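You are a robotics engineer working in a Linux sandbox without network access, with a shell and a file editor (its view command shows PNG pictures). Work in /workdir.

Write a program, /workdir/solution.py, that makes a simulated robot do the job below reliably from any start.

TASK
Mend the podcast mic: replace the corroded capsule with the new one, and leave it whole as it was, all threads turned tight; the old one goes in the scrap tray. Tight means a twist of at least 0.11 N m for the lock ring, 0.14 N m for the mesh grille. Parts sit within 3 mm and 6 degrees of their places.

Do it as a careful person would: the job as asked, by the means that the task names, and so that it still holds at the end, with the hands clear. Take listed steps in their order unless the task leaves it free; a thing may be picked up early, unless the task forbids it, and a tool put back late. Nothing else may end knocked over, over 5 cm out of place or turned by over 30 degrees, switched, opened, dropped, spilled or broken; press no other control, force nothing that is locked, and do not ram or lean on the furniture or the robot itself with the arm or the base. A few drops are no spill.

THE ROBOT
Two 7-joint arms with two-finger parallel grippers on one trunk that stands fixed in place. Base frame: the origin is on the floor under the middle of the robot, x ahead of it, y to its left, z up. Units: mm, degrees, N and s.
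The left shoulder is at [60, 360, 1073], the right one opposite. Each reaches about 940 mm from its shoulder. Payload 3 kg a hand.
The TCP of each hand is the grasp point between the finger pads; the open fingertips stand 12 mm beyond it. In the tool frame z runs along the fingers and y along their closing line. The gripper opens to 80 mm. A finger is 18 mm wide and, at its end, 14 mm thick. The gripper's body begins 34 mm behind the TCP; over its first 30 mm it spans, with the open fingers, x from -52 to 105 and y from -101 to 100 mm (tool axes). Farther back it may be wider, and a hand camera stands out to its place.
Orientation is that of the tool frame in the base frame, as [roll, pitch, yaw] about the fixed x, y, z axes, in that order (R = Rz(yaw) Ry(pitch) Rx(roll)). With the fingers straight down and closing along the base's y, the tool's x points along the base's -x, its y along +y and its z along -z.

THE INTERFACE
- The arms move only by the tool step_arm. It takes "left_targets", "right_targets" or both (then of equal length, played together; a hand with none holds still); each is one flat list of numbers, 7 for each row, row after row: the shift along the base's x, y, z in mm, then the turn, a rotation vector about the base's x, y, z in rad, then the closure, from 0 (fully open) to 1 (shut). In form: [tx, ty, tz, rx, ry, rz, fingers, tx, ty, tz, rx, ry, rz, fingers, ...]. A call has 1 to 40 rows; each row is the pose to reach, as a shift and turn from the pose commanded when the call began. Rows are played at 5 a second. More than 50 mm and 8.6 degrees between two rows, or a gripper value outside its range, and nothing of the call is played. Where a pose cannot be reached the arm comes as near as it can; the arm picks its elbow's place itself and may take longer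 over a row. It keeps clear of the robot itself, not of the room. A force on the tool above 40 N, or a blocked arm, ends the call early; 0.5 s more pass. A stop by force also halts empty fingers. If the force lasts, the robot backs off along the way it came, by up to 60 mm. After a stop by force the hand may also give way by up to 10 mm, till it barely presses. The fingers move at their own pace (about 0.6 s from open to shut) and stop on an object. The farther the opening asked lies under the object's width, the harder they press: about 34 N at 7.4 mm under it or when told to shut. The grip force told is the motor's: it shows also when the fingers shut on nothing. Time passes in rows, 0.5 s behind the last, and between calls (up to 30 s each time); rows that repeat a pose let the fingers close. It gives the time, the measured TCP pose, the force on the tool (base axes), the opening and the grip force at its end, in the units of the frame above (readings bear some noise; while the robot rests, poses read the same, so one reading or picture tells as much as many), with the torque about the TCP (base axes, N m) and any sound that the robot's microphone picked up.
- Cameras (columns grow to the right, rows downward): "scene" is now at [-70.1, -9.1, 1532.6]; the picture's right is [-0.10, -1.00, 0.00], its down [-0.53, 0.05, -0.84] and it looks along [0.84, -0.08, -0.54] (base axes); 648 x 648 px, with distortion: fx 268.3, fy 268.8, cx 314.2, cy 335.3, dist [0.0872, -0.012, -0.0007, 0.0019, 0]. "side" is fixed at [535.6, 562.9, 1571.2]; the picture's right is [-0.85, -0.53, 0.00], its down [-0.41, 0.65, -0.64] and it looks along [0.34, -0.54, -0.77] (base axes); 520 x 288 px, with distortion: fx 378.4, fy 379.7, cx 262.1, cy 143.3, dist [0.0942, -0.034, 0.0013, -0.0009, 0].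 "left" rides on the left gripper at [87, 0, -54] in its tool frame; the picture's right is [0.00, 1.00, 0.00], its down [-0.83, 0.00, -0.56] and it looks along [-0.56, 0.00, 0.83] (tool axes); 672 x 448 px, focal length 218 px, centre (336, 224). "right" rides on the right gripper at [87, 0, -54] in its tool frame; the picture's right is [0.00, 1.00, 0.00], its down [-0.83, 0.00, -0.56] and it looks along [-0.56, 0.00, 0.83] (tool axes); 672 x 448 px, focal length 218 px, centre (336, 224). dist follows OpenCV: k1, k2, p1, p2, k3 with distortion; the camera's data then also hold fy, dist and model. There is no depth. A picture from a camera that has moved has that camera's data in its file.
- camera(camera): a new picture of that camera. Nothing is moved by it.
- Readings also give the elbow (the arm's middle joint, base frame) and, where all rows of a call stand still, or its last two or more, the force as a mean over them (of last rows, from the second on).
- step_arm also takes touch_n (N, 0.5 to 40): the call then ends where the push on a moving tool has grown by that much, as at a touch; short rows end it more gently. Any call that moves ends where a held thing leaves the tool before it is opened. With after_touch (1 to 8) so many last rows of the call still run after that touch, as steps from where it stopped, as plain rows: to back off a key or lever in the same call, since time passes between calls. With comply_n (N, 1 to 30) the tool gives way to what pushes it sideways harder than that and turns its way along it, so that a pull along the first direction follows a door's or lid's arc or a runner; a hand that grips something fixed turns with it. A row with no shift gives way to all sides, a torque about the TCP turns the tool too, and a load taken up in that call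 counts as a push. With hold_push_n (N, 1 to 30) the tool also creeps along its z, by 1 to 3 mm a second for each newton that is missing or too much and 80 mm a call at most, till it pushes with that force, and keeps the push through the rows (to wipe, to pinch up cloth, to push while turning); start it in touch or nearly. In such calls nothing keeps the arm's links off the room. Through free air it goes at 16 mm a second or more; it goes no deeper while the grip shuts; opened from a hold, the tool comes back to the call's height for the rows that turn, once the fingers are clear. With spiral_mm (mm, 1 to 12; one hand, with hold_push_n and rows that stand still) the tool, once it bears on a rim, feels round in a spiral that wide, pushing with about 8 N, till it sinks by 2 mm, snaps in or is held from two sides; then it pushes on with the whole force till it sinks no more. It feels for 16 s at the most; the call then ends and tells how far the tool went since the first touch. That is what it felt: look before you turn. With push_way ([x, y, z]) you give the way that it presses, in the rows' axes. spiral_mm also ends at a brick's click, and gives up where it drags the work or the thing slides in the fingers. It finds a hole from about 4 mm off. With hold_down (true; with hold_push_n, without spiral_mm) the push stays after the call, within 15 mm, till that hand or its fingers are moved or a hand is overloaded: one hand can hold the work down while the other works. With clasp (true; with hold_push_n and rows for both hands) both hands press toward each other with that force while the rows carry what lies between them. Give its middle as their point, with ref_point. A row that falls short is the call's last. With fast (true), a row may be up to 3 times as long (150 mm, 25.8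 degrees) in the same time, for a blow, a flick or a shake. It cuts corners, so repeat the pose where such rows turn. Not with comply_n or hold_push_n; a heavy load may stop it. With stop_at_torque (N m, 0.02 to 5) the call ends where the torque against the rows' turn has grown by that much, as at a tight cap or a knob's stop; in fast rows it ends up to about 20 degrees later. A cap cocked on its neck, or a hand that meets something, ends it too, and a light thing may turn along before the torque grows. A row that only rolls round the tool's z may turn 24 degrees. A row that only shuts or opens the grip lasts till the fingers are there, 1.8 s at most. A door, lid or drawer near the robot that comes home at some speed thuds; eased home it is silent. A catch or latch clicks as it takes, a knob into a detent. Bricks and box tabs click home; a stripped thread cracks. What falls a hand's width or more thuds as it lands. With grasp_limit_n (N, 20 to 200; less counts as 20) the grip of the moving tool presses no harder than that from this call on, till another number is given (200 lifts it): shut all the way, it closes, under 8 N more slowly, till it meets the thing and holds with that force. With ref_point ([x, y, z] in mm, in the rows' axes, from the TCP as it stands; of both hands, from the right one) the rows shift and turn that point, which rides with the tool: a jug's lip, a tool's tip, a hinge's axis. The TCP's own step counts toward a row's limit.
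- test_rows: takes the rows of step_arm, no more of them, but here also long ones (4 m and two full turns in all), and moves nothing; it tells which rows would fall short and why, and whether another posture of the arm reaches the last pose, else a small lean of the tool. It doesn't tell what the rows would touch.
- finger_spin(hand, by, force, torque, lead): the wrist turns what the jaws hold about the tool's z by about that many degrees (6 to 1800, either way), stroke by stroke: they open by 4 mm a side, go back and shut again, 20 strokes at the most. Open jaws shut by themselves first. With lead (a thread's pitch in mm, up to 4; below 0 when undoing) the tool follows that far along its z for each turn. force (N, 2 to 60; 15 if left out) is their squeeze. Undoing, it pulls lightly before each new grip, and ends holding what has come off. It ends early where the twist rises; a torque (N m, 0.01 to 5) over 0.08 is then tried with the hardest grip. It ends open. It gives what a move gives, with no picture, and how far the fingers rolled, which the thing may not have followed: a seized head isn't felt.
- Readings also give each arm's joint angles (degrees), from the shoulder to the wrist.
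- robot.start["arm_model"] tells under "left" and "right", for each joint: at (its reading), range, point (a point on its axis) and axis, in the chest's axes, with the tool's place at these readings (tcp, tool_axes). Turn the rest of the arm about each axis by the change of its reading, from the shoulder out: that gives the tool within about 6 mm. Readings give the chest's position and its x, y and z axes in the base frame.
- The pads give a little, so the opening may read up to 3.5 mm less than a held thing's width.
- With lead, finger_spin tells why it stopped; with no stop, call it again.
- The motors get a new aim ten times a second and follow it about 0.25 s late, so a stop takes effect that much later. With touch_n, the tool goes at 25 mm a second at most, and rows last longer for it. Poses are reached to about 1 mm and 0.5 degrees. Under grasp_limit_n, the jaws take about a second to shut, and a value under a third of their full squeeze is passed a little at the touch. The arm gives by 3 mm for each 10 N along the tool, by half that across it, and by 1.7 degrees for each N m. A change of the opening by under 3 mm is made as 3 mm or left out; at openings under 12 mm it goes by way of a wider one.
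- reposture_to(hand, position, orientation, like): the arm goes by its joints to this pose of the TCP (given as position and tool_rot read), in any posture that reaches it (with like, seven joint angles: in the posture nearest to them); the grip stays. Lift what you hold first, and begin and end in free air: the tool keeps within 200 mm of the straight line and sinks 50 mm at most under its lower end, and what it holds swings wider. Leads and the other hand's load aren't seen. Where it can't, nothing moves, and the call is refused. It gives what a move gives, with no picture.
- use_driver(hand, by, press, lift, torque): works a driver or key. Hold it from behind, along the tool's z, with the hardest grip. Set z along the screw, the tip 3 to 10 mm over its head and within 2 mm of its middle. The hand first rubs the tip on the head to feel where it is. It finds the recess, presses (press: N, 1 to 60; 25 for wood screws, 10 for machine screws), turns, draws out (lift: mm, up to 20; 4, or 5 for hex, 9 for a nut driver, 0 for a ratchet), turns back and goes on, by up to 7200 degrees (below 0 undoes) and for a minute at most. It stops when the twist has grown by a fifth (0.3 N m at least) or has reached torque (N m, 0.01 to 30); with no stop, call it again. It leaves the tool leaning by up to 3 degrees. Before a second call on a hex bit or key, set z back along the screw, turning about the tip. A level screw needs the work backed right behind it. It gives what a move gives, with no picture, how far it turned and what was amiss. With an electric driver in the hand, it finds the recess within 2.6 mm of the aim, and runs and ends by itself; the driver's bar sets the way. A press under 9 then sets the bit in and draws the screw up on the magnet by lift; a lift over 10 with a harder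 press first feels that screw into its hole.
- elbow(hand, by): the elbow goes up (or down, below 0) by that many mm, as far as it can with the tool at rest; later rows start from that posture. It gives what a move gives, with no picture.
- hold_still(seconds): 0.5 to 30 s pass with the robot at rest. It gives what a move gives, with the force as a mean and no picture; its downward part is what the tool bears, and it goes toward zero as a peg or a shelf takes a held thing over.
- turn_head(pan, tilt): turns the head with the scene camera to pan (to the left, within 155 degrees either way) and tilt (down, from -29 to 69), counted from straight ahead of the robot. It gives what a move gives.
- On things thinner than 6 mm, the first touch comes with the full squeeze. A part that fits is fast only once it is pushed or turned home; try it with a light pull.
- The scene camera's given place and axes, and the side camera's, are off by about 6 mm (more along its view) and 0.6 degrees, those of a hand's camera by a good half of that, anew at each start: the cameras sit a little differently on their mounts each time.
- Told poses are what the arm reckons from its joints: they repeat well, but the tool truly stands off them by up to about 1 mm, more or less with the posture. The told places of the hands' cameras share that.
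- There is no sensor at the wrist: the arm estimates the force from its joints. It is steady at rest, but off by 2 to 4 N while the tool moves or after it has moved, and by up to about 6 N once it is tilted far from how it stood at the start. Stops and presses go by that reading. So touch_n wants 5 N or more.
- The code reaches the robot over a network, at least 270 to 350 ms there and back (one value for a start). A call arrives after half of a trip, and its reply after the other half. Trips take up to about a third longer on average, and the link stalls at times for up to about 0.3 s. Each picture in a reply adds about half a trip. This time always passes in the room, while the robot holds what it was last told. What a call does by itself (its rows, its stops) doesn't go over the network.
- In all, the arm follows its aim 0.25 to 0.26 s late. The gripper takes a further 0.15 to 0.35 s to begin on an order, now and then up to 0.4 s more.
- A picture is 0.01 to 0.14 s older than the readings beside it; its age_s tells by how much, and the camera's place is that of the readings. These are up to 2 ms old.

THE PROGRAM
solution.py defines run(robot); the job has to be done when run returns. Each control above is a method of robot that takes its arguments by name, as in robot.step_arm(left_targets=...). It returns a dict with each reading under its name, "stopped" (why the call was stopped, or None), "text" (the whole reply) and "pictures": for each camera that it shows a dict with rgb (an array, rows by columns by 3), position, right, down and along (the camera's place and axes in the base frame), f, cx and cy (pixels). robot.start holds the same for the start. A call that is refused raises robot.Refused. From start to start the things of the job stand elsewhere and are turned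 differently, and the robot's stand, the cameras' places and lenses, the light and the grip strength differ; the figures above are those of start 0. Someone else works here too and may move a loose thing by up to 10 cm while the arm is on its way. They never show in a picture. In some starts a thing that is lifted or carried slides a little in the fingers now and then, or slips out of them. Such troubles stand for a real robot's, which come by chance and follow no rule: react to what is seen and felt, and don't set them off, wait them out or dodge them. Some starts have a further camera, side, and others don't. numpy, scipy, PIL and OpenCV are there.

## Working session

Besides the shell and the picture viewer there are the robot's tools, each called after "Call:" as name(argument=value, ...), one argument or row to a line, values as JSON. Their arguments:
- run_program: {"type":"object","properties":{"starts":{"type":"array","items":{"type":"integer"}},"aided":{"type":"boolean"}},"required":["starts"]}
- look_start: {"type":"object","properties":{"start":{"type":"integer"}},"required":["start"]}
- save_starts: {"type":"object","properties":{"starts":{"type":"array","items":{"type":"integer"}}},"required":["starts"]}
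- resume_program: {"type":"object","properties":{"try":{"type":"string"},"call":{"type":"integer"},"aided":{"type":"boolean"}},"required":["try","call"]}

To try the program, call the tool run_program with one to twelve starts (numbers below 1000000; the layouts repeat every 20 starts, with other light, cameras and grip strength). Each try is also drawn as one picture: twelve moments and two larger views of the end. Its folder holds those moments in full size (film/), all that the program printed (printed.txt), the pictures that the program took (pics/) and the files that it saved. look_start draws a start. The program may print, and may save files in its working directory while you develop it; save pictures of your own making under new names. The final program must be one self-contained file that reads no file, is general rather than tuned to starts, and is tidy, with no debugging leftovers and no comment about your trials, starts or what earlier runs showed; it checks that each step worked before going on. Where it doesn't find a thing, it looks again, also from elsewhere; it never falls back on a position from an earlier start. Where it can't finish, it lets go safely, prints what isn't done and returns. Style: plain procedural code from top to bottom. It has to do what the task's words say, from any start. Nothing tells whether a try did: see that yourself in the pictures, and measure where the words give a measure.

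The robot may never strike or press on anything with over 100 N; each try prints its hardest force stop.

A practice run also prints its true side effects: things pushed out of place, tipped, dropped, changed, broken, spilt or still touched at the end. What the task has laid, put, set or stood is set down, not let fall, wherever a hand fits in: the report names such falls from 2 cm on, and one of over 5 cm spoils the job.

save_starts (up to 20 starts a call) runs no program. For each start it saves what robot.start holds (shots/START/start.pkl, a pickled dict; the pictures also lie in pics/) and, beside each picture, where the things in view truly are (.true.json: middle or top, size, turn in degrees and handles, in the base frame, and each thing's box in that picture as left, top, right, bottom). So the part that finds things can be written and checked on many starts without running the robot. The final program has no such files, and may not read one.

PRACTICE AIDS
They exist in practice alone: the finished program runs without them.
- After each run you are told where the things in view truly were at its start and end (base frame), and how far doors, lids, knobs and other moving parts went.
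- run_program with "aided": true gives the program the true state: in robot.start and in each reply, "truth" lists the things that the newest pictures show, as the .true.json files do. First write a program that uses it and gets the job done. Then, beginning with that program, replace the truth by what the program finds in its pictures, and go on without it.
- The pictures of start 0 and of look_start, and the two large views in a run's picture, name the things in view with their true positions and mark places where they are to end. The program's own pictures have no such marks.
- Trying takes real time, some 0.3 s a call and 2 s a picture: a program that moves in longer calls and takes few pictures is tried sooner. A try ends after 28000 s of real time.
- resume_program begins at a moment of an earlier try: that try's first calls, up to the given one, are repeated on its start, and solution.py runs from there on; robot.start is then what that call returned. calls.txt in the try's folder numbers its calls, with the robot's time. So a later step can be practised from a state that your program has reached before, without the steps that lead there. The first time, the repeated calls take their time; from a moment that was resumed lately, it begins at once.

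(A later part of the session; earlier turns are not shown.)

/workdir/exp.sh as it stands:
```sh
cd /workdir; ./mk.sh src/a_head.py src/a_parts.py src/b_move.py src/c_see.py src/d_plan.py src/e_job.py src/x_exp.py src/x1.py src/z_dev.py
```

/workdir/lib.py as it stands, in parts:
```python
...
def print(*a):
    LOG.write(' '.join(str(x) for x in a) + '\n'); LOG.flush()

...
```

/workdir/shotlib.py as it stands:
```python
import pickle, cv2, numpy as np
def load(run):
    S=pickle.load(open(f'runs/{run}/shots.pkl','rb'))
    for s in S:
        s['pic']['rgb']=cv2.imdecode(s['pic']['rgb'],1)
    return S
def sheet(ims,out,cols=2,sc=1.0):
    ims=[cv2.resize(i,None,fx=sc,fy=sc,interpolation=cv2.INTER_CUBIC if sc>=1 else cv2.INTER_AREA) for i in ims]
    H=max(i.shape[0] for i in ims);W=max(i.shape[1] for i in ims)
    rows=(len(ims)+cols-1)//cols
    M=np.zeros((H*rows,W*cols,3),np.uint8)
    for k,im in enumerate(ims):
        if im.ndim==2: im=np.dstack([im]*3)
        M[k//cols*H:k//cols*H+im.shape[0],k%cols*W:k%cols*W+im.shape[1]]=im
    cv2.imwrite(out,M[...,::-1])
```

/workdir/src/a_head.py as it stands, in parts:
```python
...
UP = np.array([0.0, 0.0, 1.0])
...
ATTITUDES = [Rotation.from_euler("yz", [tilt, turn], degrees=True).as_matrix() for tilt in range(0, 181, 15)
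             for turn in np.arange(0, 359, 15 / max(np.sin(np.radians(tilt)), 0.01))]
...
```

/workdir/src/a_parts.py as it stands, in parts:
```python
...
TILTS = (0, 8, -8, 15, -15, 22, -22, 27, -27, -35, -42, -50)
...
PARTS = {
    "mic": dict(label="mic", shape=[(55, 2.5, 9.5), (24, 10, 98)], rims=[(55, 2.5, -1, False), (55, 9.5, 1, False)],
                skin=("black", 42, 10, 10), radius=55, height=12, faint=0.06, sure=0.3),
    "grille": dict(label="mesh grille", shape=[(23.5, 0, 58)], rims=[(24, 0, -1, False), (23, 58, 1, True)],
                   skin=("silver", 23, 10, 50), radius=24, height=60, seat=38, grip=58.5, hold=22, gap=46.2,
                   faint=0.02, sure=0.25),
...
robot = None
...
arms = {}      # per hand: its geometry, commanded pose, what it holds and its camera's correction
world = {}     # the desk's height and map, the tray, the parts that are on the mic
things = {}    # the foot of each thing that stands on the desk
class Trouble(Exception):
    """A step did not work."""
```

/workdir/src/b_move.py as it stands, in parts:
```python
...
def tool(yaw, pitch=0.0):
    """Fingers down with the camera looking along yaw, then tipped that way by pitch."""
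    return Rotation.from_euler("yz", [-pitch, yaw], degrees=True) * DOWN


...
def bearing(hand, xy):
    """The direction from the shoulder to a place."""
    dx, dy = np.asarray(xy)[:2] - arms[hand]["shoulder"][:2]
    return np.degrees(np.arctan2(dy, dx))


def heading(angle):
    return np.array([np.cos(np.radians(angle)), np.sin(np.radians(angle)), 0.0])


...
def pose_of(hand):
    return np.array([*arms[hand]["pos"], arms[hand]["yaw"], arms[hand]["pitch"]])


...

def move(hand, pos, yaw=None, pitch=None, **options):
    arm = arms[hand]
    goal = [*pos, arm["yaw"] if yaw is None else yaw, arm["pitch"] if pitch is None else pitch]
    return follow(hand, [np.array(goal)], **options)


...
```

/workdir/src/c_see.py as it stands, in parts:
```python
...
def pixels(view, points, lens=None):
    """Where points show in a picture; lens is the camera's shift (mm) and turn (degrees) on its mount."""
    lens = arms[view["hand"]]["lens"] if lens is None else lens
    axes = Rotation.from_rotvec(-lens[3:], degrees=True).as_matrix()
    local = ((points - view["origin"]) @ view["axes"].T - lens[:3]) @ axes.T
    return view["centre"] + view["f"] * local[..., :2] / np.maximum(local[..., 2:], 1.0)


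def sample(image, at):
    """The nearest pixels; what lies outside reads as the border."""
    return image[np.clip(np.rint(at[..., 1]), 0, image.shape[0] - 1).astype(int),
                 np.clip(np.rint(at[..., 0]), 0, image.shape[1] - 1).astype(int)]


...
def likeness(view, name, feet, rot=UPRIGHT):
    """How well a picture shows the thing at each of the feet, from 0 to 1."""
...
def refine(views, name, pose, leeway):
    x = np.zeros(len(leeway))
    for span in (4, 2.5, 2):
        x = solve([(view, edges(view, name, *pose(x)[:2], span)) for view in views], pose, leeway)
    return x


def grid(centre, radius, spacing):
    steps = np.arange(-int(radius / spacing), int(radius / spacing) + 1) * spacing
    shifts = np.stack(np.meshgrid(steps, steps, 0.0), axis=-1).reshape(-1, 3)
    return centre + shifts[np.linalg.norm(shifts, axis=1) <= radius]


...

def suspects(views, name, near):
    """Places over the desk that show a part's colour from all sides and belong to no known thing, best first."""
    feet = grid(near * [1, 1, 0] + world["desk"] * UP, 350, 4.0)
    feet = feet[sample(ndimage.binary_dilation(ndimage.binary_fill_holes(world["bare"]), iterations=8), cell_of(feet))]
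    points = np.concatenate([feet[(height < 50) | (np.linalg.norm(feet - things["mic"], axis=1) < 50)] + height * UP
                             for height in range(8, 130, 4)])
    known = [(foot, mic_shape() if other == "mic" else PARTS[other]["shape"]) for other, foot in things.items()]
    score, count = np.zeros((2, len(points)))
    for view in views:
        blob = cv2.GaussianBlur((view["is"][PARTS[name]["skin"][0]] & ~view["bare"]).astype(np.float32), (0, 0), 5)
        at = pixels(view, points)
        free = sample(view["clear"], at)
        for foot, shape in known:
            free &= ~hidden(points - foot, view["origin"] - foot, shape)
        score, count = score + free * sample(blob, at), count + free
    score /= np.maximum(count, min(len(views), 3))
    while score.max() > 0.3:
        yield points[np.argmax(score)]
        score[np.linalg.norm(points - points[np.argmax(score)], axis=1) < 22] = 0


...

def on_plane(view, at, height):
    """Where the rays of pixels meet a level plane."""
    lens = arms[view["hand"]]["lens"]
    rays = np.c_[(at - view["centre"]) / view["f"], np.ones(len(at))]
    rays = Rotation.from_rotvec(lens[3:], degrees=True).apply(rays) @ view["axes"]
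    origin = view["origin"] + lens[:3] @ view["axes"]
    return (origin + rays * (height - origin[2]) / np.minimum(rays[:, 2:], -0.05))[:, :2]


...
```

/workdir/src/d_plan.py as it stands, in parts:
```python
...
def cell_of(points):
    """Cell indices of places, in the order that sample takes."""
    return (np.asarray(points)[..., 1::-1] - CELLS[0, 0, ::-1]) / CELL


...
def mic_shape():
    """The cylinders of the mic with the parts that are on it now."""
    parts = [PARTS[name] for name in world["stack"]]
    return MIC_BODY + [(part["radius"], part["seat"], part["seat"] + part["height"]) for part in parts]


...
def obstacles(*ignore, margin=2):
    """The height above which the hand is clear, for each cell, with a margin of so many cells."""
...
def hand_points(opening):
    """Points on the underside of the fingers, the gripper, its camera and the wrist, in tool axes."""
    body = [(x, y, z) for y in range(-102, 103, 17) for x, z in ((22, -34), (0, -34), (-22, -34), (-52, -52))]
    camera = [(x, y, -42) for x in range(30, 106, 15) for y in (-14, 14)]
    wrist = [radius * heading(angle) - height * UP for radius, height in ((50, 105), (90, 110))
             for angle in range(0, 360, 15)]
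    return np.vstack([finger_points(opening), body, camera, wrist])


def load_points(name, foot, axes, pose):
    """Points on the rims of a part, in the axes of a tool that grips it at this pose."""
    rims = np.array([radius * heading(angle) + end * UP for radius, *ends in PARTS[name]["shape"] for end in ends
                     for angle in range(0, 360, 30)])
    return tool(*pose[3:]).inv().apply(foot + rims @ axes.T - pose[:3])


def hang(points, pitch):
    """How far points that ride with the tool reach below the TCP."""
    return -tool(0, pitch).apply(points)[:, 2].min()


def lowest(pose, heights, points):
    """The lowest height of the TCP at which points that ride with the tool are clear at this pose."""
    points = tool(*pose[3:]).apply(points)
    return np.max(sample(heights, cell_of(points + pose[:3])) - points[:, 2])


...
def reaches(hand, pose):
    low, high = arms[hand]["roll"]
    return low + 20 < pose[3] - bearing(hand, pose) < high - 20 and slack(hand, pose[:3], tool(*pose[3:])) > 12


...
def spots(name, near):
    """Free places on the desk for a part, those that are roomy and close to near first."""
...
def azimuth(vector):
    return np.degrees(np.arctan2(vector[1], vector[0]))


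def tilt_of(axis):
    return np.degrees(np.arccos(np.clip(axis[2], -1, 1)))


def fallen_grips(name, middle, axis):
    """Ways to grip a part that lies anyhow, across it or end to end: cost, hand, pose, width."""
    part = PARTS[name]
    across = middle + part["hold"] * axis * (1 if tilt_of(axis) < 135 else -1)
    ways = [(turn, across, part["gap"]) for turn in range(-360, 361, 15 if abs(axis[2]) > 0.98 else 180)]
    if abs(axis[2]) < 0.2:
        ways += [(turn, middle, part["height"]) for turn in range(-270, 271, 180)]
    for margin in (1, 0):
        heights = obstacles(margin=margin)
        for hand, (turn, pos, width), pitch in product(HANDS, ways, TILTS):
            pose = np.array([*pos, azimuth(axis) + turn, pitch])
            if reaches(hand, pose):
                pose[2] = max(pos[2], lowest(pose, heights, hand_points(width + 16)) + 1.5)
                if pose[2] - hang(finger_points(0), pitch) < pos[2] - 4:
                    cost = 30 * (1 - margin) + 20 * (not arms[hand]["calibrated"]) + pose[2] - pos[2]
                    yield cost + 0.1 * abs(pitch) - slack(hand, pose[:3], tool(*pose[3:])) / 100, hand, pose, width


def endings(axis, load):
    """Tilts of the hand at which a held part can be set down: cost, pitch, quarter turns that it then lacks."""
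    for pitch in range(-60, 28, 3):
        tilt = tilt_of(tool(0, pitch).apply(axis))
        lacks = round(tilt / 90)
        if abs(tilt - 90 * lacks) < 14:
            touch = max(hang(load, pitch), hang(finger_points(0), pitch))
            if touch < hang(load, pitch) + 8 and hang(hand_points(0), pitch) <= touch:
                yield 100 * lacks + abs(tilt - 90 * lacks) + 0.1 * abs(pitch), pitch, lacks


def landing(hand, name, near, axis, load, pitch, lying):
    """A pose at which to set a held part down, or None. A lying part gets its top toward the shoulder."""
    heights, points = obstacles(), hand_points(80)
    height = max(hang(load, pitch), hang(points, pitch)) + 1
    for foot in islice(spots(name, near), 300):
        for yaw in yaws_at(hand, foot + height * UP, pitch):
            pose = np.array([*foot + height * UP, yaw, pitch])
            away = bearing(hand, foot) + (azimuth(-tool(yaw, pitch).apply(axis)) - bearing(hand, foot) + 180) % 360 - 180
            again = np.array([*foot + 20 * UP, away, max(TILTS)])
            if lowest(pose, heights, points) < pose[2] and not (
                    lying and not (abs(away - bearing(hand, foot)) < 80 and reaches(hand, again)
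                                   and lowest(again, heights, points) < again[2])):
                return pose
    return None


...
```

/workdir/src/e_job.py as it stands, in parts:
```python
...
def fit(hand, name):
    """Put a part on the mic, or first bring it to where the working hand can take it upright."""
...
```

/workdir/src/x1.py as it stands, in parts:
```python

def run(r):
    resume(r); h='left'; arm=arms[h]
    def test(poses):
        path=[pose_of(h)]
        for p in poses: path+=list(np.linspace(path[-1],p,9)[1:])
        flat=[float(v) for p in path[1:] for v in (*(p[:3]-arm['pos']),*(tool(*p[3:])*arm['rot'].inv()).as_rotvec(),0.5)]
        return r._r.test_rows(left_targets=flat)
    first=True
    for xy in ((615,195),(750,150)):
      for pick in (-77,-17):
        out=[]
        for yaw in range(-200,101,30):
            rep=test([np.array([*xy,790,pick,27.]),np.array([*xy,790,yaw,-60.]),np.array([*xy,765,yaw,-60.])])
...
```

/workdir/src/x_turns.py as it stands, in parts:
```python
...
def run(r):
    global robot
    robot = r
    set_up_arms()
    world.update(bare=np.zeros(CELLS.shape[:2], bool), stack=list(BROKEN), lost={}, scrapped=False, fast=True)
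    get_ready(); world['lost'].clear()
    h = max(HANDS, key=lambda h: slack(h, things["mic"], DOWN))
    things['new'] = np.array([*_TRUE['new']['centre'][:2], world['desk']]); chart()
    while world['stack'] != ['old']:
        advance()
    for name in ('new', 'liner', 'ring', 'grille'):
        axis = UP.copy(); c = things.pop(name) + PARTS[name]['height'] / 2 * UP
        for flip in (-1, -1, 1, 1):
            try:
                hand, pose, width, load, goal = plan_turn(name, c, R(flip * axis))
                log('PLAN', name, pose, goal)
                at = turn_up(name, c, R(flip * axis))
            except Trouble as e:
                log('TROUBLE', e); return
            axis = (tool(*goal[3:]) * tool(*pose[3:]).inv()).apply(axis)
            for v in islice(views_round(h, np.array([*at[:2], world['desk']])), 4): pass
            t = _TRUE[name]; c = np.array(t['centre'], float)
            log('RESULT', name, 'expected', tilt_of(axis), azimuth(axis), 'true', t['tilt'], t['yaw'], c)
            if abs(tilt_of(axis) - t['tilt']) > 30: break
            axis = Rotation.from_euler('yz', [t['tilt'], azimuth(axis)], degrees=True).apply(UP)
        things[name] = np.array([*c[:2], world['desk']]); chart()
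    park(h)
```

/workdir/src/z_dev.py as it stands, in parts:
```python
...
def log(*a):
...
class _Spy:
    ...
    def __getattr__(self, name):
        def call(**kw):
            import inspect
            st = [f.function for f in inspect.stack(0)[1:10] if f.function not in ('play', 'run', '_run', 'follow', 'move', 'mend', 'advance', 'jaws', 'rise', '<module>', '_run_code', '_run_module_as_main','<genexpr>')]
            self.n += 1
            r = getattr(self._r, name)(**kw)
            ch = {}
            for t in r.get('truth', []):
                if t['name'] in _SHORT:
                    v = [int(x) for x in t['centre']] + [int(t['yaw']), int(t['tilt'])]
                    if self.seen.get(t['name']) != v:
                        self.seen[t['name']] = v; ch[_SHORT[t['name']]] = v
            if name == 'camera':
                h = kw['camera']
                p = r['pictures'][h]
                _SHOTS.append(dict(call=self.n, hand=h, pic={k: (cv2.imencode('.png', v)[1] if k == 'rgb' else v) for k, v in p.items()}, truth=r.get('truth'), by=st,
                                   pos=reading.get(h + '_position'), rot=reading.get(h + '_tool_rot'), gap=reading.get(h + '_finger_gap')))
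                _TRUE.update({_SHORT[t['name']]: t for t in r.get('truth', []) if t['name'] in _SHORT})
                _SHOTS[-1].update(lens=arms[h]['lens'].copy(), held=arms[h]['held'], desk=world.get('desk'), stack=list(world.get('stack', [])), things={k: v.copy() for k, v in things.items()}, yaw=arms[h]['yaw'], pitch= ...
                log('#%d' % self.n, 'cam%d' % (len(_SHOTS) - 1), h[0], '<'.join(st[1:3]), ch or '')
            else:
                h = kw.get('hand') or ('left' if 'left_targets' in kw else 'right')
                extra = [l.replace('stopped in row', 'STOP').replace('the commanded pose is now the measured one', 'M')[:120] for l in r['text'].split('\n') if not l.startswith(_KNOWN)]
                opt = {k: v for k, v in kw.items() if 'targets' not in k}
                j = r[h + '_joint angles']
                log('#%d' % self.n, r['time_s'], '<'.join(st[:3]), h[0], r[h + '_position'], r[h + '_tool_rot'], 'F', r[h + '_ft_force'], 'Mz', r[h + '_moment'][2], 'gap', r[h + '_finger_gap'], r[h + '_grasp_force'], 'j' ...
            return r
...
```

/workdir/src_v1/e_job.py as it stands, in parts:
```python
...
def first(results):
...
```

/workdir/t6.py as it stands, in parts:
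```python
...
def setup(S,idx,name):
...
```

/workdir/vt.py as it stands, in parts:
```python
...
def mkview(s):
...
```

```bash
cd /workdir; cut -c1-900 runs/039*/log.txt
```

```text
{'stopped': None, 'text': 'left hand would fall short: row 16, 17, 18, 19, 20, 21, 22, 23, 24 (row 16: joint 5 at its end (1 is at the shoulder); short by 0.0 mm and 11.0 degrees; no clear posture reaches the last pose from here; it does with the tool turned by [7.0, -3.0, 13.0] degrees about the base axes)', 'left hand would fall short': 'row 16, 17, 18, 19, 20, 21, 22, 23, 24 (row 16: joint 5 at its end (1 is at the shoulder); short by 0.0 mm and 11.0 degrees; no clear posture reaches the last pose from here; it does with the tool turned by [7.0, -3.0, 13.0] degrees about the base axes)', 'truth': [{'name': 'podcast mic', 'centre': [745.0, 4.0, 768.0], 'size': [110.0, 110.0, 56.0], 'yaw': -67.0, 'tilt': 0, 'foot_top_z': [740.0, 796.0]}, {'name': 'new capsule', 'centre': [601.0, 194.0, 753.0], 'size': [27.0, 27.0, 34.0], 'yaw': -161.0, 'tilt': 97, 'foot_top_z': [732.0, 774.0]}, {'name':
(615, 195) -77 [(-200, 'NO', 269), (-170, 'ok', 288), (-140, 'ok', 254), (-110, 'ok', 177), (-80, 'ok', 90), (-50, 'ok', 22), (-20, 'NO', -6), (10, 'ok', 12), (40, 'ok', 72), (70, 'ok', 156), (100, 'NO', 239)]
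(615, 195) -17 [(-200, 'NO', 269), (-170, 'ok', 288), (-140, 'ok', 254), (-110, 'ok', 177), (-80, 'ok', 90), (-50, 'ok', 22), (-20, 'NO', -6), (10, 'ok', 12), (40, 'ok', 72), (70, 'ok', 156), (100, 'NO', 239)]
{'stopped': None, 'text': 'every row is in reach', 'every row is in reach': '', 'truth': [{'name': 'podcast mic', 'centre': [745.0, 4.0, 768.0], 'size': [110.0, 110.0, 56.0], 'yaw': -67.0, 'tilt': 0, 'foot_top_z': [740.0, 796.0]}, {'name': 'new capsule', 'centre': [601.0, 194.0, 753.0], 'size': [27.0, 27.0, 34.0], 'yaw': -161.0, 'tilt': 97, 'foot_top_z': [732.0, 774.0]}, {'name': 'pop liner', 'centre': [795.0, 135.0, 754.0], 'size': [37.0, 37.0, 28.0], 'yaw': -27.0, 'tilt': 0, 'foot_top_z': [740.0, 768.0]}, {'name': 'lock ring', 'centre': [635.0, 94.0, 747.0], 'size': [37.0, 37.0, 14.0], 'yaw': -69.0, 'tilt': 0, 'foot_top_z': [740.0, 754.0]}, {'name': 'mesh grille', 'centre': [645.0, -94.0, 770.0], 'size': [48.0, 48.0, 60.0], 'yaw': -83.0, 'tilt': 0, 'foot_top_z': [740.0, 800.0]}, {'name': 'corroded capsule', 'centre': [745.0, 4.0, 803.0], 'size': [27.0, 27.0, 34.0], 'yaw': -67.0, 'tilt'
(750, 150) -77 [(-200, 'ok', 148), (-170, 'ok', 159), (-140, 'ok', 124), (-110, 'ok', 45), (-80, 'NO', -44), (-50, 'NO', -115), (-20, 'NO', -146), (10, 'NO', -126), (40, 'NO', -61), (70, 'NO', 26), (100, 'NO', 110)]
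(750, 150) -17 [(-200, 'ok', 148), (-170, 'ok', 159), (-140, 'ok', 124), (-110, 'ok', 45), (-80, 'NO', -44), (-50, 'NO', -115), (-20, 'NO', -146), (10, 'NO', -126), (40, 'NO', -61), (70, 'ok', 26), (100, 'NO', 110)]
{'stopped': None, 'text': 'every row is in reach', 'every row is in reach': '', 'truth': [{'name': 'podcast mic', 'centre': [745.0, 4.0, 768.0], 'size': [110.0, 110.0, 56.0], 'yaw': -67.0, 'tilt': 0, 'foot_top_z': [740.0, 796.0]}, {'name': 'new capsule', 'centre': [601.0, 194.0, 753.0], 'size': [27.0, 27.0, 34.0], 'yaw': -161.0, 'tilt': 97, 'foot_top_z': [732.0, 774.0]}, {'name': 'pop liner', 'centre': [795.0, 135.0, 754.0], 'size': [37.0, 37.0, 28.0], 'yaw': -27.0, 'tilt': 0, 'foot_top_z': [740.0, 768.0]}, {'name': 'lock ring', 'centre': [635.0, 94.0, 747.0], 'size': [37.0, 37.0, 14.0], 'yaw': -69.0, 'tilt': 0, 'foot_top_z': [740.0, 754.0]}, {'name': 'mesh grille', 'centre': [645.0, -94.0, 770.0], 'size': [48.0, 48.0, 60.0], 'yaw': -83.0, 'tilt': 0, 'foot_top_z': [740.0, 800.0]}, {'name': 'corroded capsule', 'centre': [745.0, 4.0, 803.0], 'size': [27.0, 27.0, 34.0], 'yaw': -67.0, 'tilt'
```

```bash
cd /workdir; python3 - <<'E'
p='src/b_move.py'; s=open(p).read()
s=s.replace('''def move(hand, pos,''','''def playable(hand, poses):
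    """Whether the arm's joints allow it to go through these poses."""
    arm = arms[hand]
    stops = [pose_of(hand), *poses]
    path = np.concatenate([np.linspace(start, end, 9)[1:] for start, end in zip(stops, stops[1:])])
    rows = [(*pose[:3] - arm["pos"], *(tool(*pose[3:]) * arm["rot"].inv()).as_rotvec(), 0) for pose in path]
    return "fall short" not in robot.test_rows(**{hand + "_targets": np.ravel(rows).tolist()})["text"]


def move(hand, pos,''')
open(p,'w').write(s)

p='src/d_plan.py'; s=open(p).read()
s=s.replace('''    wrist = [radius * heading(angle) - height * UP for radius, height in ((50, 105), (90, 110))
             for angle in range(0, 360, 15)]
''','''    wrist = [radius * heading(angle) + [0, y, z] for angle in range(0, 360, 15)
             for radius, y, z in ((50, 0, -105), (90, 0, -110), (60, -88, -190), (60, 88, -190))]
''')
a=s.index('def landing'); 
s=s[:a]+'''def landings(hand, name, near, axis, load, pitch):
    """Poses at which to set a held part down. If it is to lie, the hand must be able to turn it on from there."""
    heights, points = obstacles(), hand_points(80)
    height = max(hang(load, pitch), hang(points, pitch)) + 1
    for foot in islice(spots(name, near), 0, 300, 3):
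        outward = bearing(hand, foot)
        # Tilted far outward, the wrist would sink to the desk.
        for turn in sorted(range(-135, 136, 15), key=lambda turn: abs(abs(turn) - 100 * (pitch < 0))):
            poses = [np.array([*foot + height * UP, outward + turn, pitch])]
            lies = tool(*poses[0][3:]).apply(axis)
            if abs(lies[2]) < 0.5:
                aside = (azimuth(-lies) - outward + 180) % 360 - 180
                poses.append(np.array([*foot + 20 * UP, outward + aside, max(TILTS)]))
            if all(reaches(hand, pose) and lowest(pose, heights, points) < pose[2] for pose in poses):
                yield poses[0]


def plan_turn(name, middle, axes):
    """The move that gets a part nearest to upright: hand, pose and width of the grip, load, pose of the landing."""
    plans = []
    for cost, hand, pose, width in fallen_grips(name, middle, axes[:, 2]):
        load = load_points(name, middle - PARTS[name]["height"] / 2 * axes[:, 2], axes, pose)
        axis = tool(*pose[3:]).inv().apply(axes[:, 2])
        plans += [(cost + more, hand, pose, width, load, axis, pitch) for more, pitch in sorted(endings(axis, load))[:1]]
    above = np.array([0, 0, 80, 0, 0])
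    for _, hand, pose, width, load, axis, pitch in sorted(plans, key=lambda plan: plan[0])[:40]:
        if playable(hand, [pose + above, pose]):
            for goal in islice(landings(hand, name, middle, axis, load, pitch), 8):
                if playable(hand, [pose + above, pose, goal + above / 2, goal]):
                    return hand, pose, width, load, goal
    raise Trouble(f"the {PARTS[name]['label']} lies where it cannot be taken up")
'''
s=s.replace('''cost, pitch, quarter turns that it then lacks."""''','''cost, pitch."""''').replace("0.1 * abs(pitch), pitch, lacks","0.1 * abs(pitch), pitch")
open(p,'w').write(s)
p='src/z_dev.py'; s=open(p).read()
s=s.replace("            if name == 'camera':\n","            if name == 'test_rows':\n                log('#%d' % self.n, 'test', r['text'][:110])\n            elif name == 'camera':\n")
open(p,'w').write(s)
# generic resume: restores state saved at each call
s=open(p).read()
s=s.replace("            r = getattr(self._r, name)(**kw)\n","            r = getattr(self._r, name)(**kw)\n")
open(p,'w').write(s)
E
cp src/x_turns.py src/x1.py; sed -i "s/log('TROUBLE', e); return/log('TROUBLE', e); jaws(h, 80); break/" src/x1.py; sed -i "s/hand, pose, width, load, goal = plan_turn(name, c, R(flip \* axis))/hand, pose, width, load, goal = pl = plan_turn(name, c, R(flip * axis)); keep = plan_turn; globals()['plan_turn'] = lambda *a: pl/; s/^\( *\)at = turn_up(name, c, R(flip \* axis))/\1try: at = turn_up(name, c, R(flip * axis))\n\1finally: globals()['plan_turn'] = keep/" src/x1.py; ./exp.sh
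```

```text
(no output)
```

Call:
run_program(
  starts=[9],
  aided=true,
)

```text
start 9: the program ran to its end; ended at 1197 s after 434 calls; force stops 0; side effects: none; picture: runs/040_start9/film.png
truly, at the start (base frame, mm): podcast mic middle [746.0, 3.0, 768.0], turned -68.0 degrees; new capsule middle [666.0, 191.0, 757.0], turned -140.0 degrees; pop liner middle [746.0, 3.0, 816.0], turned -68.0 degrees; lock ring middle [746.0, 3.0, 795.0], turned -68.0 degrees; mesh grille middle [746.0, 3.0, 808.0], turned -68.0 degrees; pod scrap top [810.0, -180.0, 744.0], turned -90.0 degrees; pink keycap middle [700.0, 312.0, 746.0], turned -90.0 degrees; cream keycap middle [750.0, 312.0, 746.0], turned -90.0 degrees; cream keycap middle [675.0, 360.0, 746.0], turned -90.0 degrees; pink keycap middle [725.0, 360.0, 746.0], turned -90.0 degrees; cream keycap middle [800.0, 312.0, 746.0], turned -90.0 degrees; cream keycap middle [775.0, 360.0, 746.0], turned -90.0 degrees; teal keycap middle [825.0, 360.0, 746.0], turned -90.0 degrees; black knob middle [670.0, 465.0, 748.0], turned -90.0 degrees; black knob middle [670.0, 520.0, 748.0], turned -90.0 degrees; scrap tray middle [810.0, -180.0, 754.0], turned -90.0 degrees
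truly, at the end (base frame, mm): podcast mic middle [745.0, 4.0, 768.0], turned -65.0 degrees; new capsule middle [613.0, 203.0, 757.0], turned -147.0 degrees; pop liner middle [716.0, 144.0, 754.0], turned -8.0 degrees; lock ring middle [634.0, 104.0, 747.0], turned -78.0 degrees; mesh grille middle [667.0, -118.0, 764.0], turned 106.0 degrees; corroded capsule middle [745.0, 4.0, 803.0], turned -64.0 degrees; pod scrap top [810.0, -180.0, 744.0], turned -90.0 degrees; cream keycap middle [675.0, 360.0, 746.0], turned -90.0 degrees; pink keycap middle [700.0, 312.0, 746.0], turned -90.0 degrees; pink keycap middle [725.0, 360.0, 746.0], turned -90.0 degrees; cream keycap middle [750.0, 312.0, 746.0], turned -90.0 degrees; cream keycap middle [775.0, 360.0, 746.0], turned -90.0 degrees
```

```bash
cd /workdir; ./LL 040 'PLAN|TROUBLE|RESULT|CRASH|test .*short'
```

```text
PLAN new [666,191,763.7,0,27] [605,195,754.5,-76.9,-54]
RESULT new expected 81.0 -76.9 true 97 -161.0 [599,194,753]
PLAN new [597.2,201.7,754.7,-76.9,22] [615,195,765,-151.6,-60]
RESULT new expected 179.0 -151.6 true 180 146.0 [617,195,757]
PLAN new [617,195,765,-16.6,27] [605,195,754.1,-76.9,-54]
RESULT new expected 99.0 103.1 true 97 69.0 [600,202,753]
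PLAN new [598.2,209.7,755,-76.9,27] [615,205,766,-150.6,-60]
RESULT new expected 10.0 29.4 true 0 -147.0 [613,203,757]
PLAN liner [783.8,134.8,755.7,-30,27] [705,135,759.8,55.8,-57]
RESULT liner expected 84.0 55.8 true 90 -34.0 [706,135,759]
PLAN liner [704.3,132.5,759,55.8,27] [715,145,758.5,56.8,-57]
RESULT liner expected 174.0 56.8 true 180 -97.0 [715,144,754]
PLAN liner [715,144,757,-3.2,27] [715,125,759.8,55.3,-57]
RESULT liner expected 96.0 -124.7 true 90 -35.0 [710,127,758]
PLAN liner [708.3,124.5,758,55.3,27] [715,145,758.5,56.8,-57]
RESULT liner expected 6.0 -123.2 true 0 -8.0 [716,144,754]
PLAN ring [635.6,94.8,755,-30,27] [615,95,759.7,-115.5,-57]
RESULT ring expected 84.0 -115.5 true 90 154.0 [615,102,759]
PLAN ring [615.4,102.9,759,-115.5,27] [635,105,754,-128.9,-54]
RESULT ring expected 171.0 -128.9 true 180 85.0 [634,104,747]
PLAN ring [634,104,755,-23.9,27] [625,115,758.9,-128.5,-57]
RESULT ring expected 96.0 51.5 true 90 -38.0 [622,124,759]
PLAN ring [622.6,124.8,759,-128.5,27] [635,105,754,-128.9,-54]
RESULT ring expected 9.0 51.1 true 0 -78.0 [634,104,747]
PLAN grille [645,-95.3,790.7,-45,27] [615,-115,765,-160.6,-60]
RESULT grille expected 87.0 -160.6 true 90 109.0 [632,-101,764]
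#416 test right hand would fall short: row 6,7,8,9,10,11,12,13,14,15,16 (row 6: the arm would meet the other a
#417 test right hand would fall short: row 6,7,8,9,10,11,12,13,14,15,16 (row 6: the arm would meet the other a
#418 test right hand would fall short: row 6,7,8,9,10,11,12,13,14,15,16 (row 6: the arm would meet the other a
#419 test right hand would fall short: row 6,7,8,9,10,11,12,13,14,15,16 (row 6: the arm would meet the other a
PLAN grille [632,-101,764,-70.6,0] [635,-105,763.2,-9,0]
TROUBLE the mesh grille could not be gripped as it lies
```

```bash
cd /workdir; ./LL 040 '.' 400 434 | grep -v 'cam\|views_r\|test'; cat > t8.py <<'E'
from vt import *
import re
def crop(v,c,wmm=45,S=200):
    p=pixels(v,np.array(c,float)); w=wmm*v['f']/((np.array(c)-v['origin'])@v['axes'][2]); k=S/2/w
    M=np.array([[k,0,-k*(p[0]-w)],[0,k,-k*(p[1]-w)]])
    return cv2.warpAffine(v['raw'],M,(S,S),flags=cv2.INTER_CUBIC)[::-1,::-1]
def groups(run):
    S=load(run); G=[]; cams=[]
    for l in open(f'runs/{run}/log.txt'):
        m=re.match(r'#\d+ cam(\d+)',l)
        if m: cams.append(int(m.group(1)))
        if l.startswith('RESULT'):
            w=l.split(); G.append((w[1],cams[-4:],float(w[4])))
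    return S,G
if __name__=='__main__':
    S,G=groups('040_start9'); ims=[]
    for name,idx,az in [G[i] for i in (1,4,8,9,11,12)]:
        for i in idx:
            arms['left']['lens']=S[i]['lens']; v=mkview(S[i]); ims.append(crop(v,v['truth'][name]['centre'],40 if name!='grille' else 55))
    sheet(ims,'pics/fallen2.png',8)
E
python3 t8.py
```

```text
#400 1123.2 travel<turn_up l [614.9,-114.6,790.7] [179.7,-60.1,19.7] F [-1,1,0.1] Mz -0.2 gap 47.0 27.7 j -64 93 -94
#401 lower<set_dow l[614.3,-115.9,763.7] y20 F[-0.9,0,0] M-0.1 g47.0 ["STOP 17t
#402 1128.7 let_go<set_down<turn_up l [614.4,-115.1,763.6] [179.6,-60.1,19.9] F [-0.9,-0.9,-0.7] Mz -0.0 gap 61.0 0.1 j -62 90 -89
#403 1130.4 let_go<set_down<turn_up l [614.7,-114.4,813.7] [179.7,-60,19.8] F [-0.9,0.3,-0.1] Mz -0.4 gap 61.0 0.1 j -64 95 -92
RESULT grille expected 87.0 -160.6 true 90 109.0 [632,-101,764]
PLAN grille [632,-101,764,-70.6,0] [635,-105,763.2,-9,0]
#422 1166.7 travel<turn_up l [631.5,-101.3,850.7] [-179.9,0.2,109.6] F [-1.7,-0.8,0.1] Mz 0.0 gap 61.0 0.1 j -52 76 -54
#423 1168.2 turn_up l [631.5,-101.3,850.6] [-179.9,0.1,109.4] F [-1.7,-0.5,-0.3] Mz 0.0 gap 76.0 0.1 j -52 76 -54
#424 lower<turn_up l[631.8,-100.8,790.6] y109 F[-1.1,0,0.1] M0.2 g76.0 
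#425 lower<turn_up l[631.5,-101.3,764.2] y109 F[-1.8,-0.5,-1.2] M0.0 g76.0 
#426 grip<turn_up l[631.3,-101.2,764.3] y109 F[-1.5,-0.4,-1] M0.0 g45.2 
#427 1179.3 let_go<turn_up l [631.3,-101.2,764.3] [-179.9,0.1,109.4] F [-1.4,-0.6,-1] Mz 0.0 gap 59.2 0.0 j -48 72 -55
#428 1181.0 let_go<turn_up l [632.4,-100.4,814.2] [-179.9,0.1,109.4] F [-1,0.9,-0.3] Mz -0.1 gap 59.2 0.1 j -51 75 -55
TROUBLE the mesh grille could not be gripped as it lies
#429 1182.5  l [631.2,-100.6,814.1] [-179.9,0.1,109.4] F [-1,-0.8,-0.7] Mz -0.2 gap 80.0 0.0 j -51 75 -55
#430 1184.0 travel<park l [631.7,-101.1,898.7] [-179.9,0.1,109.4] F [-1.2,-0.2,-0.3] Mz -0.1 gap 80.0 0.0 j -56 75 -54
#431 1185.1 travel<park l [631.8,-101.1,898.6] [-179.9,0.1,109.4] F [-1.4,-0.4,-0.1] Mz -0.0 gap 80.0 0.1 j -56 75 -54
#432 1186.8 travel<park l [632,-100.5,1027.9] [-179.9,0.1,109.4] F [0.1,-0.2,-1.6] Mz 0.1 gap 80.0 0.1 j -61 69 -51
#433 1191.7 travel<park l [538.5,177,1028.1] [180,0.3,145.7] F [-0.5,-0.3,0.3] Mz 0.1 gap 80.0 0.0 j -98 126 -43
#434 1196.5 travel<park l [449.6,440.5,1027.3] [-179.9,0.2,-179.8] F [-0.2,0.5,-0.8] Mz 0.2 gap 80.0 0.0 j -121 146 -43
```

View /workdir/pics/fallen2.png

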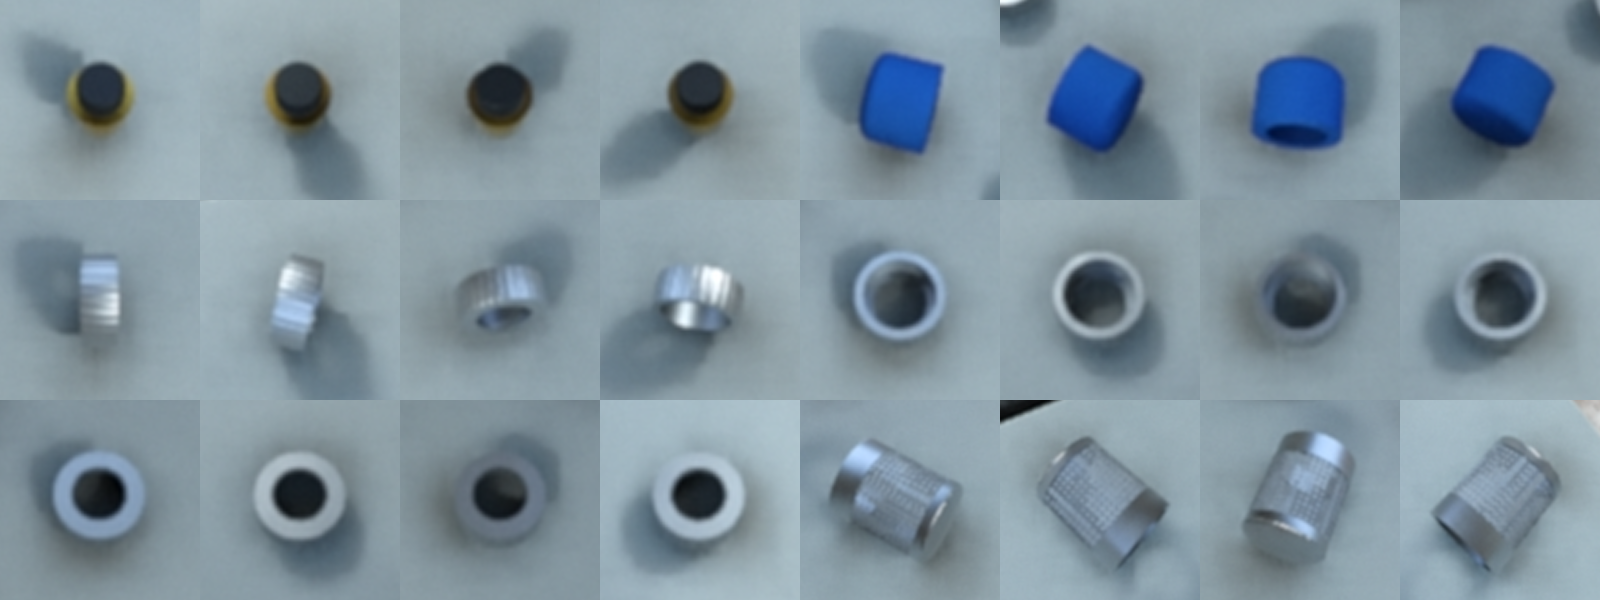

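```bash
cd /workdir; python3 - <<'E'
p='src/c_see.py'; s=open(p).read()
a=s.index('def suspects'); b=s.index('def on_plane')
s=s[:a]+'''def covered(view):
    """The pixels that show a known thing other than the mic's flat base."""
    mask = np.zeros(view["clear"].shape, np.uint8)
    for name, foot in things.items():
        for radius, *ends in mic_shape()[1:] if name == "mic" else PARTS[name]["shape"]:
            rims = [foot + (radius + 2) * heading(angle) + end * UP for end in ends for angle in range(0, 360, 20)]
            cv2.fillConvexPoly(mask, cv2.convexHull(pixels(view, np.array(rims)).astype(np.int32)), 1)
    return cv2.dilate(mask, np.ones((3, 3))) > 0


def suspects(views, name, near):
    """Places over the desk that show a part's colour from all sides and belong to no known thing, best first."""
    feet = grid(near, 350, 4.0)
    feet = feet[sample(ndimage.binary_dilation(ndimage.binary_fill_holes(world["bare"]), iterations=8), cell_of(feet))]
    points = np.concatenate([feet + height * UP for height in range(8, 45, 4)])
    score, count = np.zeros((2, len(points)))
    for view in views:
        free = view["clear"] & ~covered(view)
        blobs = free & view["is"][PARTS[name]["skin"][0]] & ~view["bare"]
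        at = pixels(view, points)
        score += sample(free * cv2.GaussianBlur(blobs.astype(np.float32), (0, 0), 6), at)
        count += sample(free, at)
    score /= np.maximum(count, 3)
    while score.max() > 0.12:
        best = points[np.argmax(score)]
        yield best
        score[np.linalg.norm(points[:, :2] - best[:2], axis=1) < 20] = 0


def polish(views, name, middle, axes):
    """Fit a part's place and attitude to the views; returns its middle and its axes."""
    half = PARTS[name]["height"] / 2

    def pose(x):
        turned = axes @ Rotation.from_rotvec([*x[3:], 0], degrees=True).as_matrix()
        return middle + x[:3] - half * turned[:, 2], turned, None

    foot, turned, _ = pose(refine(views, name, pose, [3, 3, 3, 8, 8]))
    return foot + half * turned[:, 2], turned


def rate(views, name, middle, axes):
    return np.array([likeness(view, name, (middle - PARTS[name]["height"] / 2 * axes[:, 2])[None], axes)[0] for view in views])


def locate_anyhow(views, name, near):
    """The best fit of a part in any attitude with its middle close to a place."""
    half = PARTS[name]["height"] / 2
    middles = np.concatenate([grid(near + up * UP, 9, 3.0) for up in range(-12, 13, 3)])
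    tries = []
    for axes in ATTITUDES:
        score = sum(likeness(view, name, middles - half * axes[:, 2], axes) for view in views)
        tries.append((score.max(), middles[np.argmax(score)], axes))
    tries.sort(key=lambda fit: -fit[0])
    fits = [polish(views, name, *fit[1:]) for fit in tries[:8]]
    return max(fits, key=lambda fit: rate(views, name, *fit).sum())


'''+s[b:]
open(p,'w').write(s)
p='src/d_plan.py'; s=open(p).read()
s=s.replace("    if abs(axis[2]) < 0.2:\n","    if abs(axis[2]) < 0.2 and name != \"grille\":\n")
open(p,'w').write(s)
E
cat > t9.py <<'E'
from t6 import *
from t8 import groups
FLIP=np.diag([1.,-1,-1])
S,G=groups('040_start9')
for name,idx,az in G:
    V=setup(S,idx,name); t=V[-1]['truth'][name]; c=np.array(t['centre'],float)
    sd=list(islice(suspects(V,name,c*[1,1,0]+[20,20,world['desk']]),5))
    k=int(np.argmin([np.linalg.norm((p-c)[:2]) for p in sd]))
    t0=time.time(); m,ax=locate_anyhow(V,name,sd[k]); t1=time.time()-t0
    m2,ax2=polish(V,name,m,ax@FLIP)
    print(name,t['tilt'],'az%.0f'%az,'seed#%d/%d'%(k,len(sd)),np.round(sd[k]-c).astype(int),'| err',np.round(m-c,1),'tilt %.0f az %.0f'%(tilt_of(ax[:,2]),azimuth(ax[:,2])),np.round(rate(V,name,m,ax),2),'flip',np.round(rate(V,name,m2,ax2),2),'%.0fs'%t1)
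E
python3 t9.py
```

```text
new 97 az-77 seed#0/5 [ 4 -8 -2] | err [ 0.4 -0.1 -1.4] tilt 95 az -74 [0.37 0.45 0.43 0.41] flip [0.24 0.22 0.26 0.29] 4s
new 180 az-152 seed#3/5 [ -4   0 -10] | err [ 0.7  1.3 -3.6] tilt 7 az -126 [0.   0.   0.4  0.38] flip [0. 0. 0. 0.] 1s
new 97 az103 seed#0/5 [ 0  4 -2] | err [-0.2 -0.2 -0.1] tilt 95 az 102 [0.43 0.48 0.42 0.52] flip [0.24 0.31 0.31 0.23] 4s
new 0 az29 seed#0/5 [0 0 2] | err [ 0.1 -0.2 -0.7] tilt 1 az -72 [0.48 0.42 0.58 0.39] flip [0.37 0.49 0.42 0.54] 5s
liner 90 az56 seed#0/5 [0 0 0] | err [-0.6 -0.8 -2.3] tilt 90 az 57 [0.54 0.6  0.55 0.57] flip [0.53 0.5  0.61 0.48] 4s
liner 180 az57 seed#0/5 [-8  0 -7] | err [-0.2 -0.   1. ] tilt 1 az 173 [0.61 0.62 0.57 0.54] flip [0.5  0.52 0.55 0.49] 4s
liner 90 az-125 seed#0/5 [0 0 1] | err [ 0.   0.5 -1.2] tilt 89 az -124 [0.55 0.54 0.58 0.55] flip [0.55 0.57 0.47 0.6 ] 4s
liner 0 az-123 seed#0/5 [ 0  0 -3] | err [ 0.1 -0.5 -3.7] tilt 1 az 106 [0.66 0.67 0.6  0.57] flip [0.   0.34 0.   0.33] 4s
ring 90 az-116 seed#3/5 [ 12   4 -12] | err [ 3.9 -1.4 -2.1] tilt 87 az 66 [0.37 0.29 0.3  0.25] flip [0.36 0.39 0.44 0.34] 6s
ring 180 az-129 seed#3/5 [ 248 -140   36] | err [ 242.  -143.8   28.7] tilt 141 az -179 [0.4  0.   0.51 0.29] flip [0.43 0.   0.57 0.25] 5s
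ring 90 az52 seed#2/5 [ 12   4 -12] | err [  2.1   3.2 -11.3] tilt 87 az 46 [0.3  0.21 0.33 0.19] flip [0.25 0.27 0.25 0.22] 6s
ring 0 az51 seed#3/5 [ 248 -140   36] | err [ 248.1 -140.1   24.5] tilt 37 az 1 [0.5  0.   0.59 0.2 ] flip [0.43 0.   0.57 0.24] 5s
grille 90 az-161 seed#0/5 [ 180 -236    7] | err [ 185.  -232.3   22.6] tilt 177 az 137 [0.22 0.   0.2  0.4 ] flip [0.14 0.   0.14 0.27] 5s
```

```bash
cd /workdir; cat > t10.py <<'E'
from t6 import *
from t8 import groups, crop
S,G=groups('040_start9'); ims=[]
for name,idx,az in [G[i] for i in (8,9,12)]:
    V=setup(S,idx,name); t=V[-1]['truth'][name]; c=np.array(t['centre'],float)
    for v in V:
        ims.append(crop(v,c,70))
    for v in V:
        free=v['clear']&~covered(v); m=free&v['is']['silver']&~v['bare']
        r=v['raw'].copy(); r[m]=(r[m]*0.5+[127,0,0]).astype(np.uint8); r[~free]//=3; v['raw']=r; ims.append(crop(v,c,70))
sheet(ims,'pics/fallen3.png',8)
E
python3 t10.py
```

```text
(no output)
```

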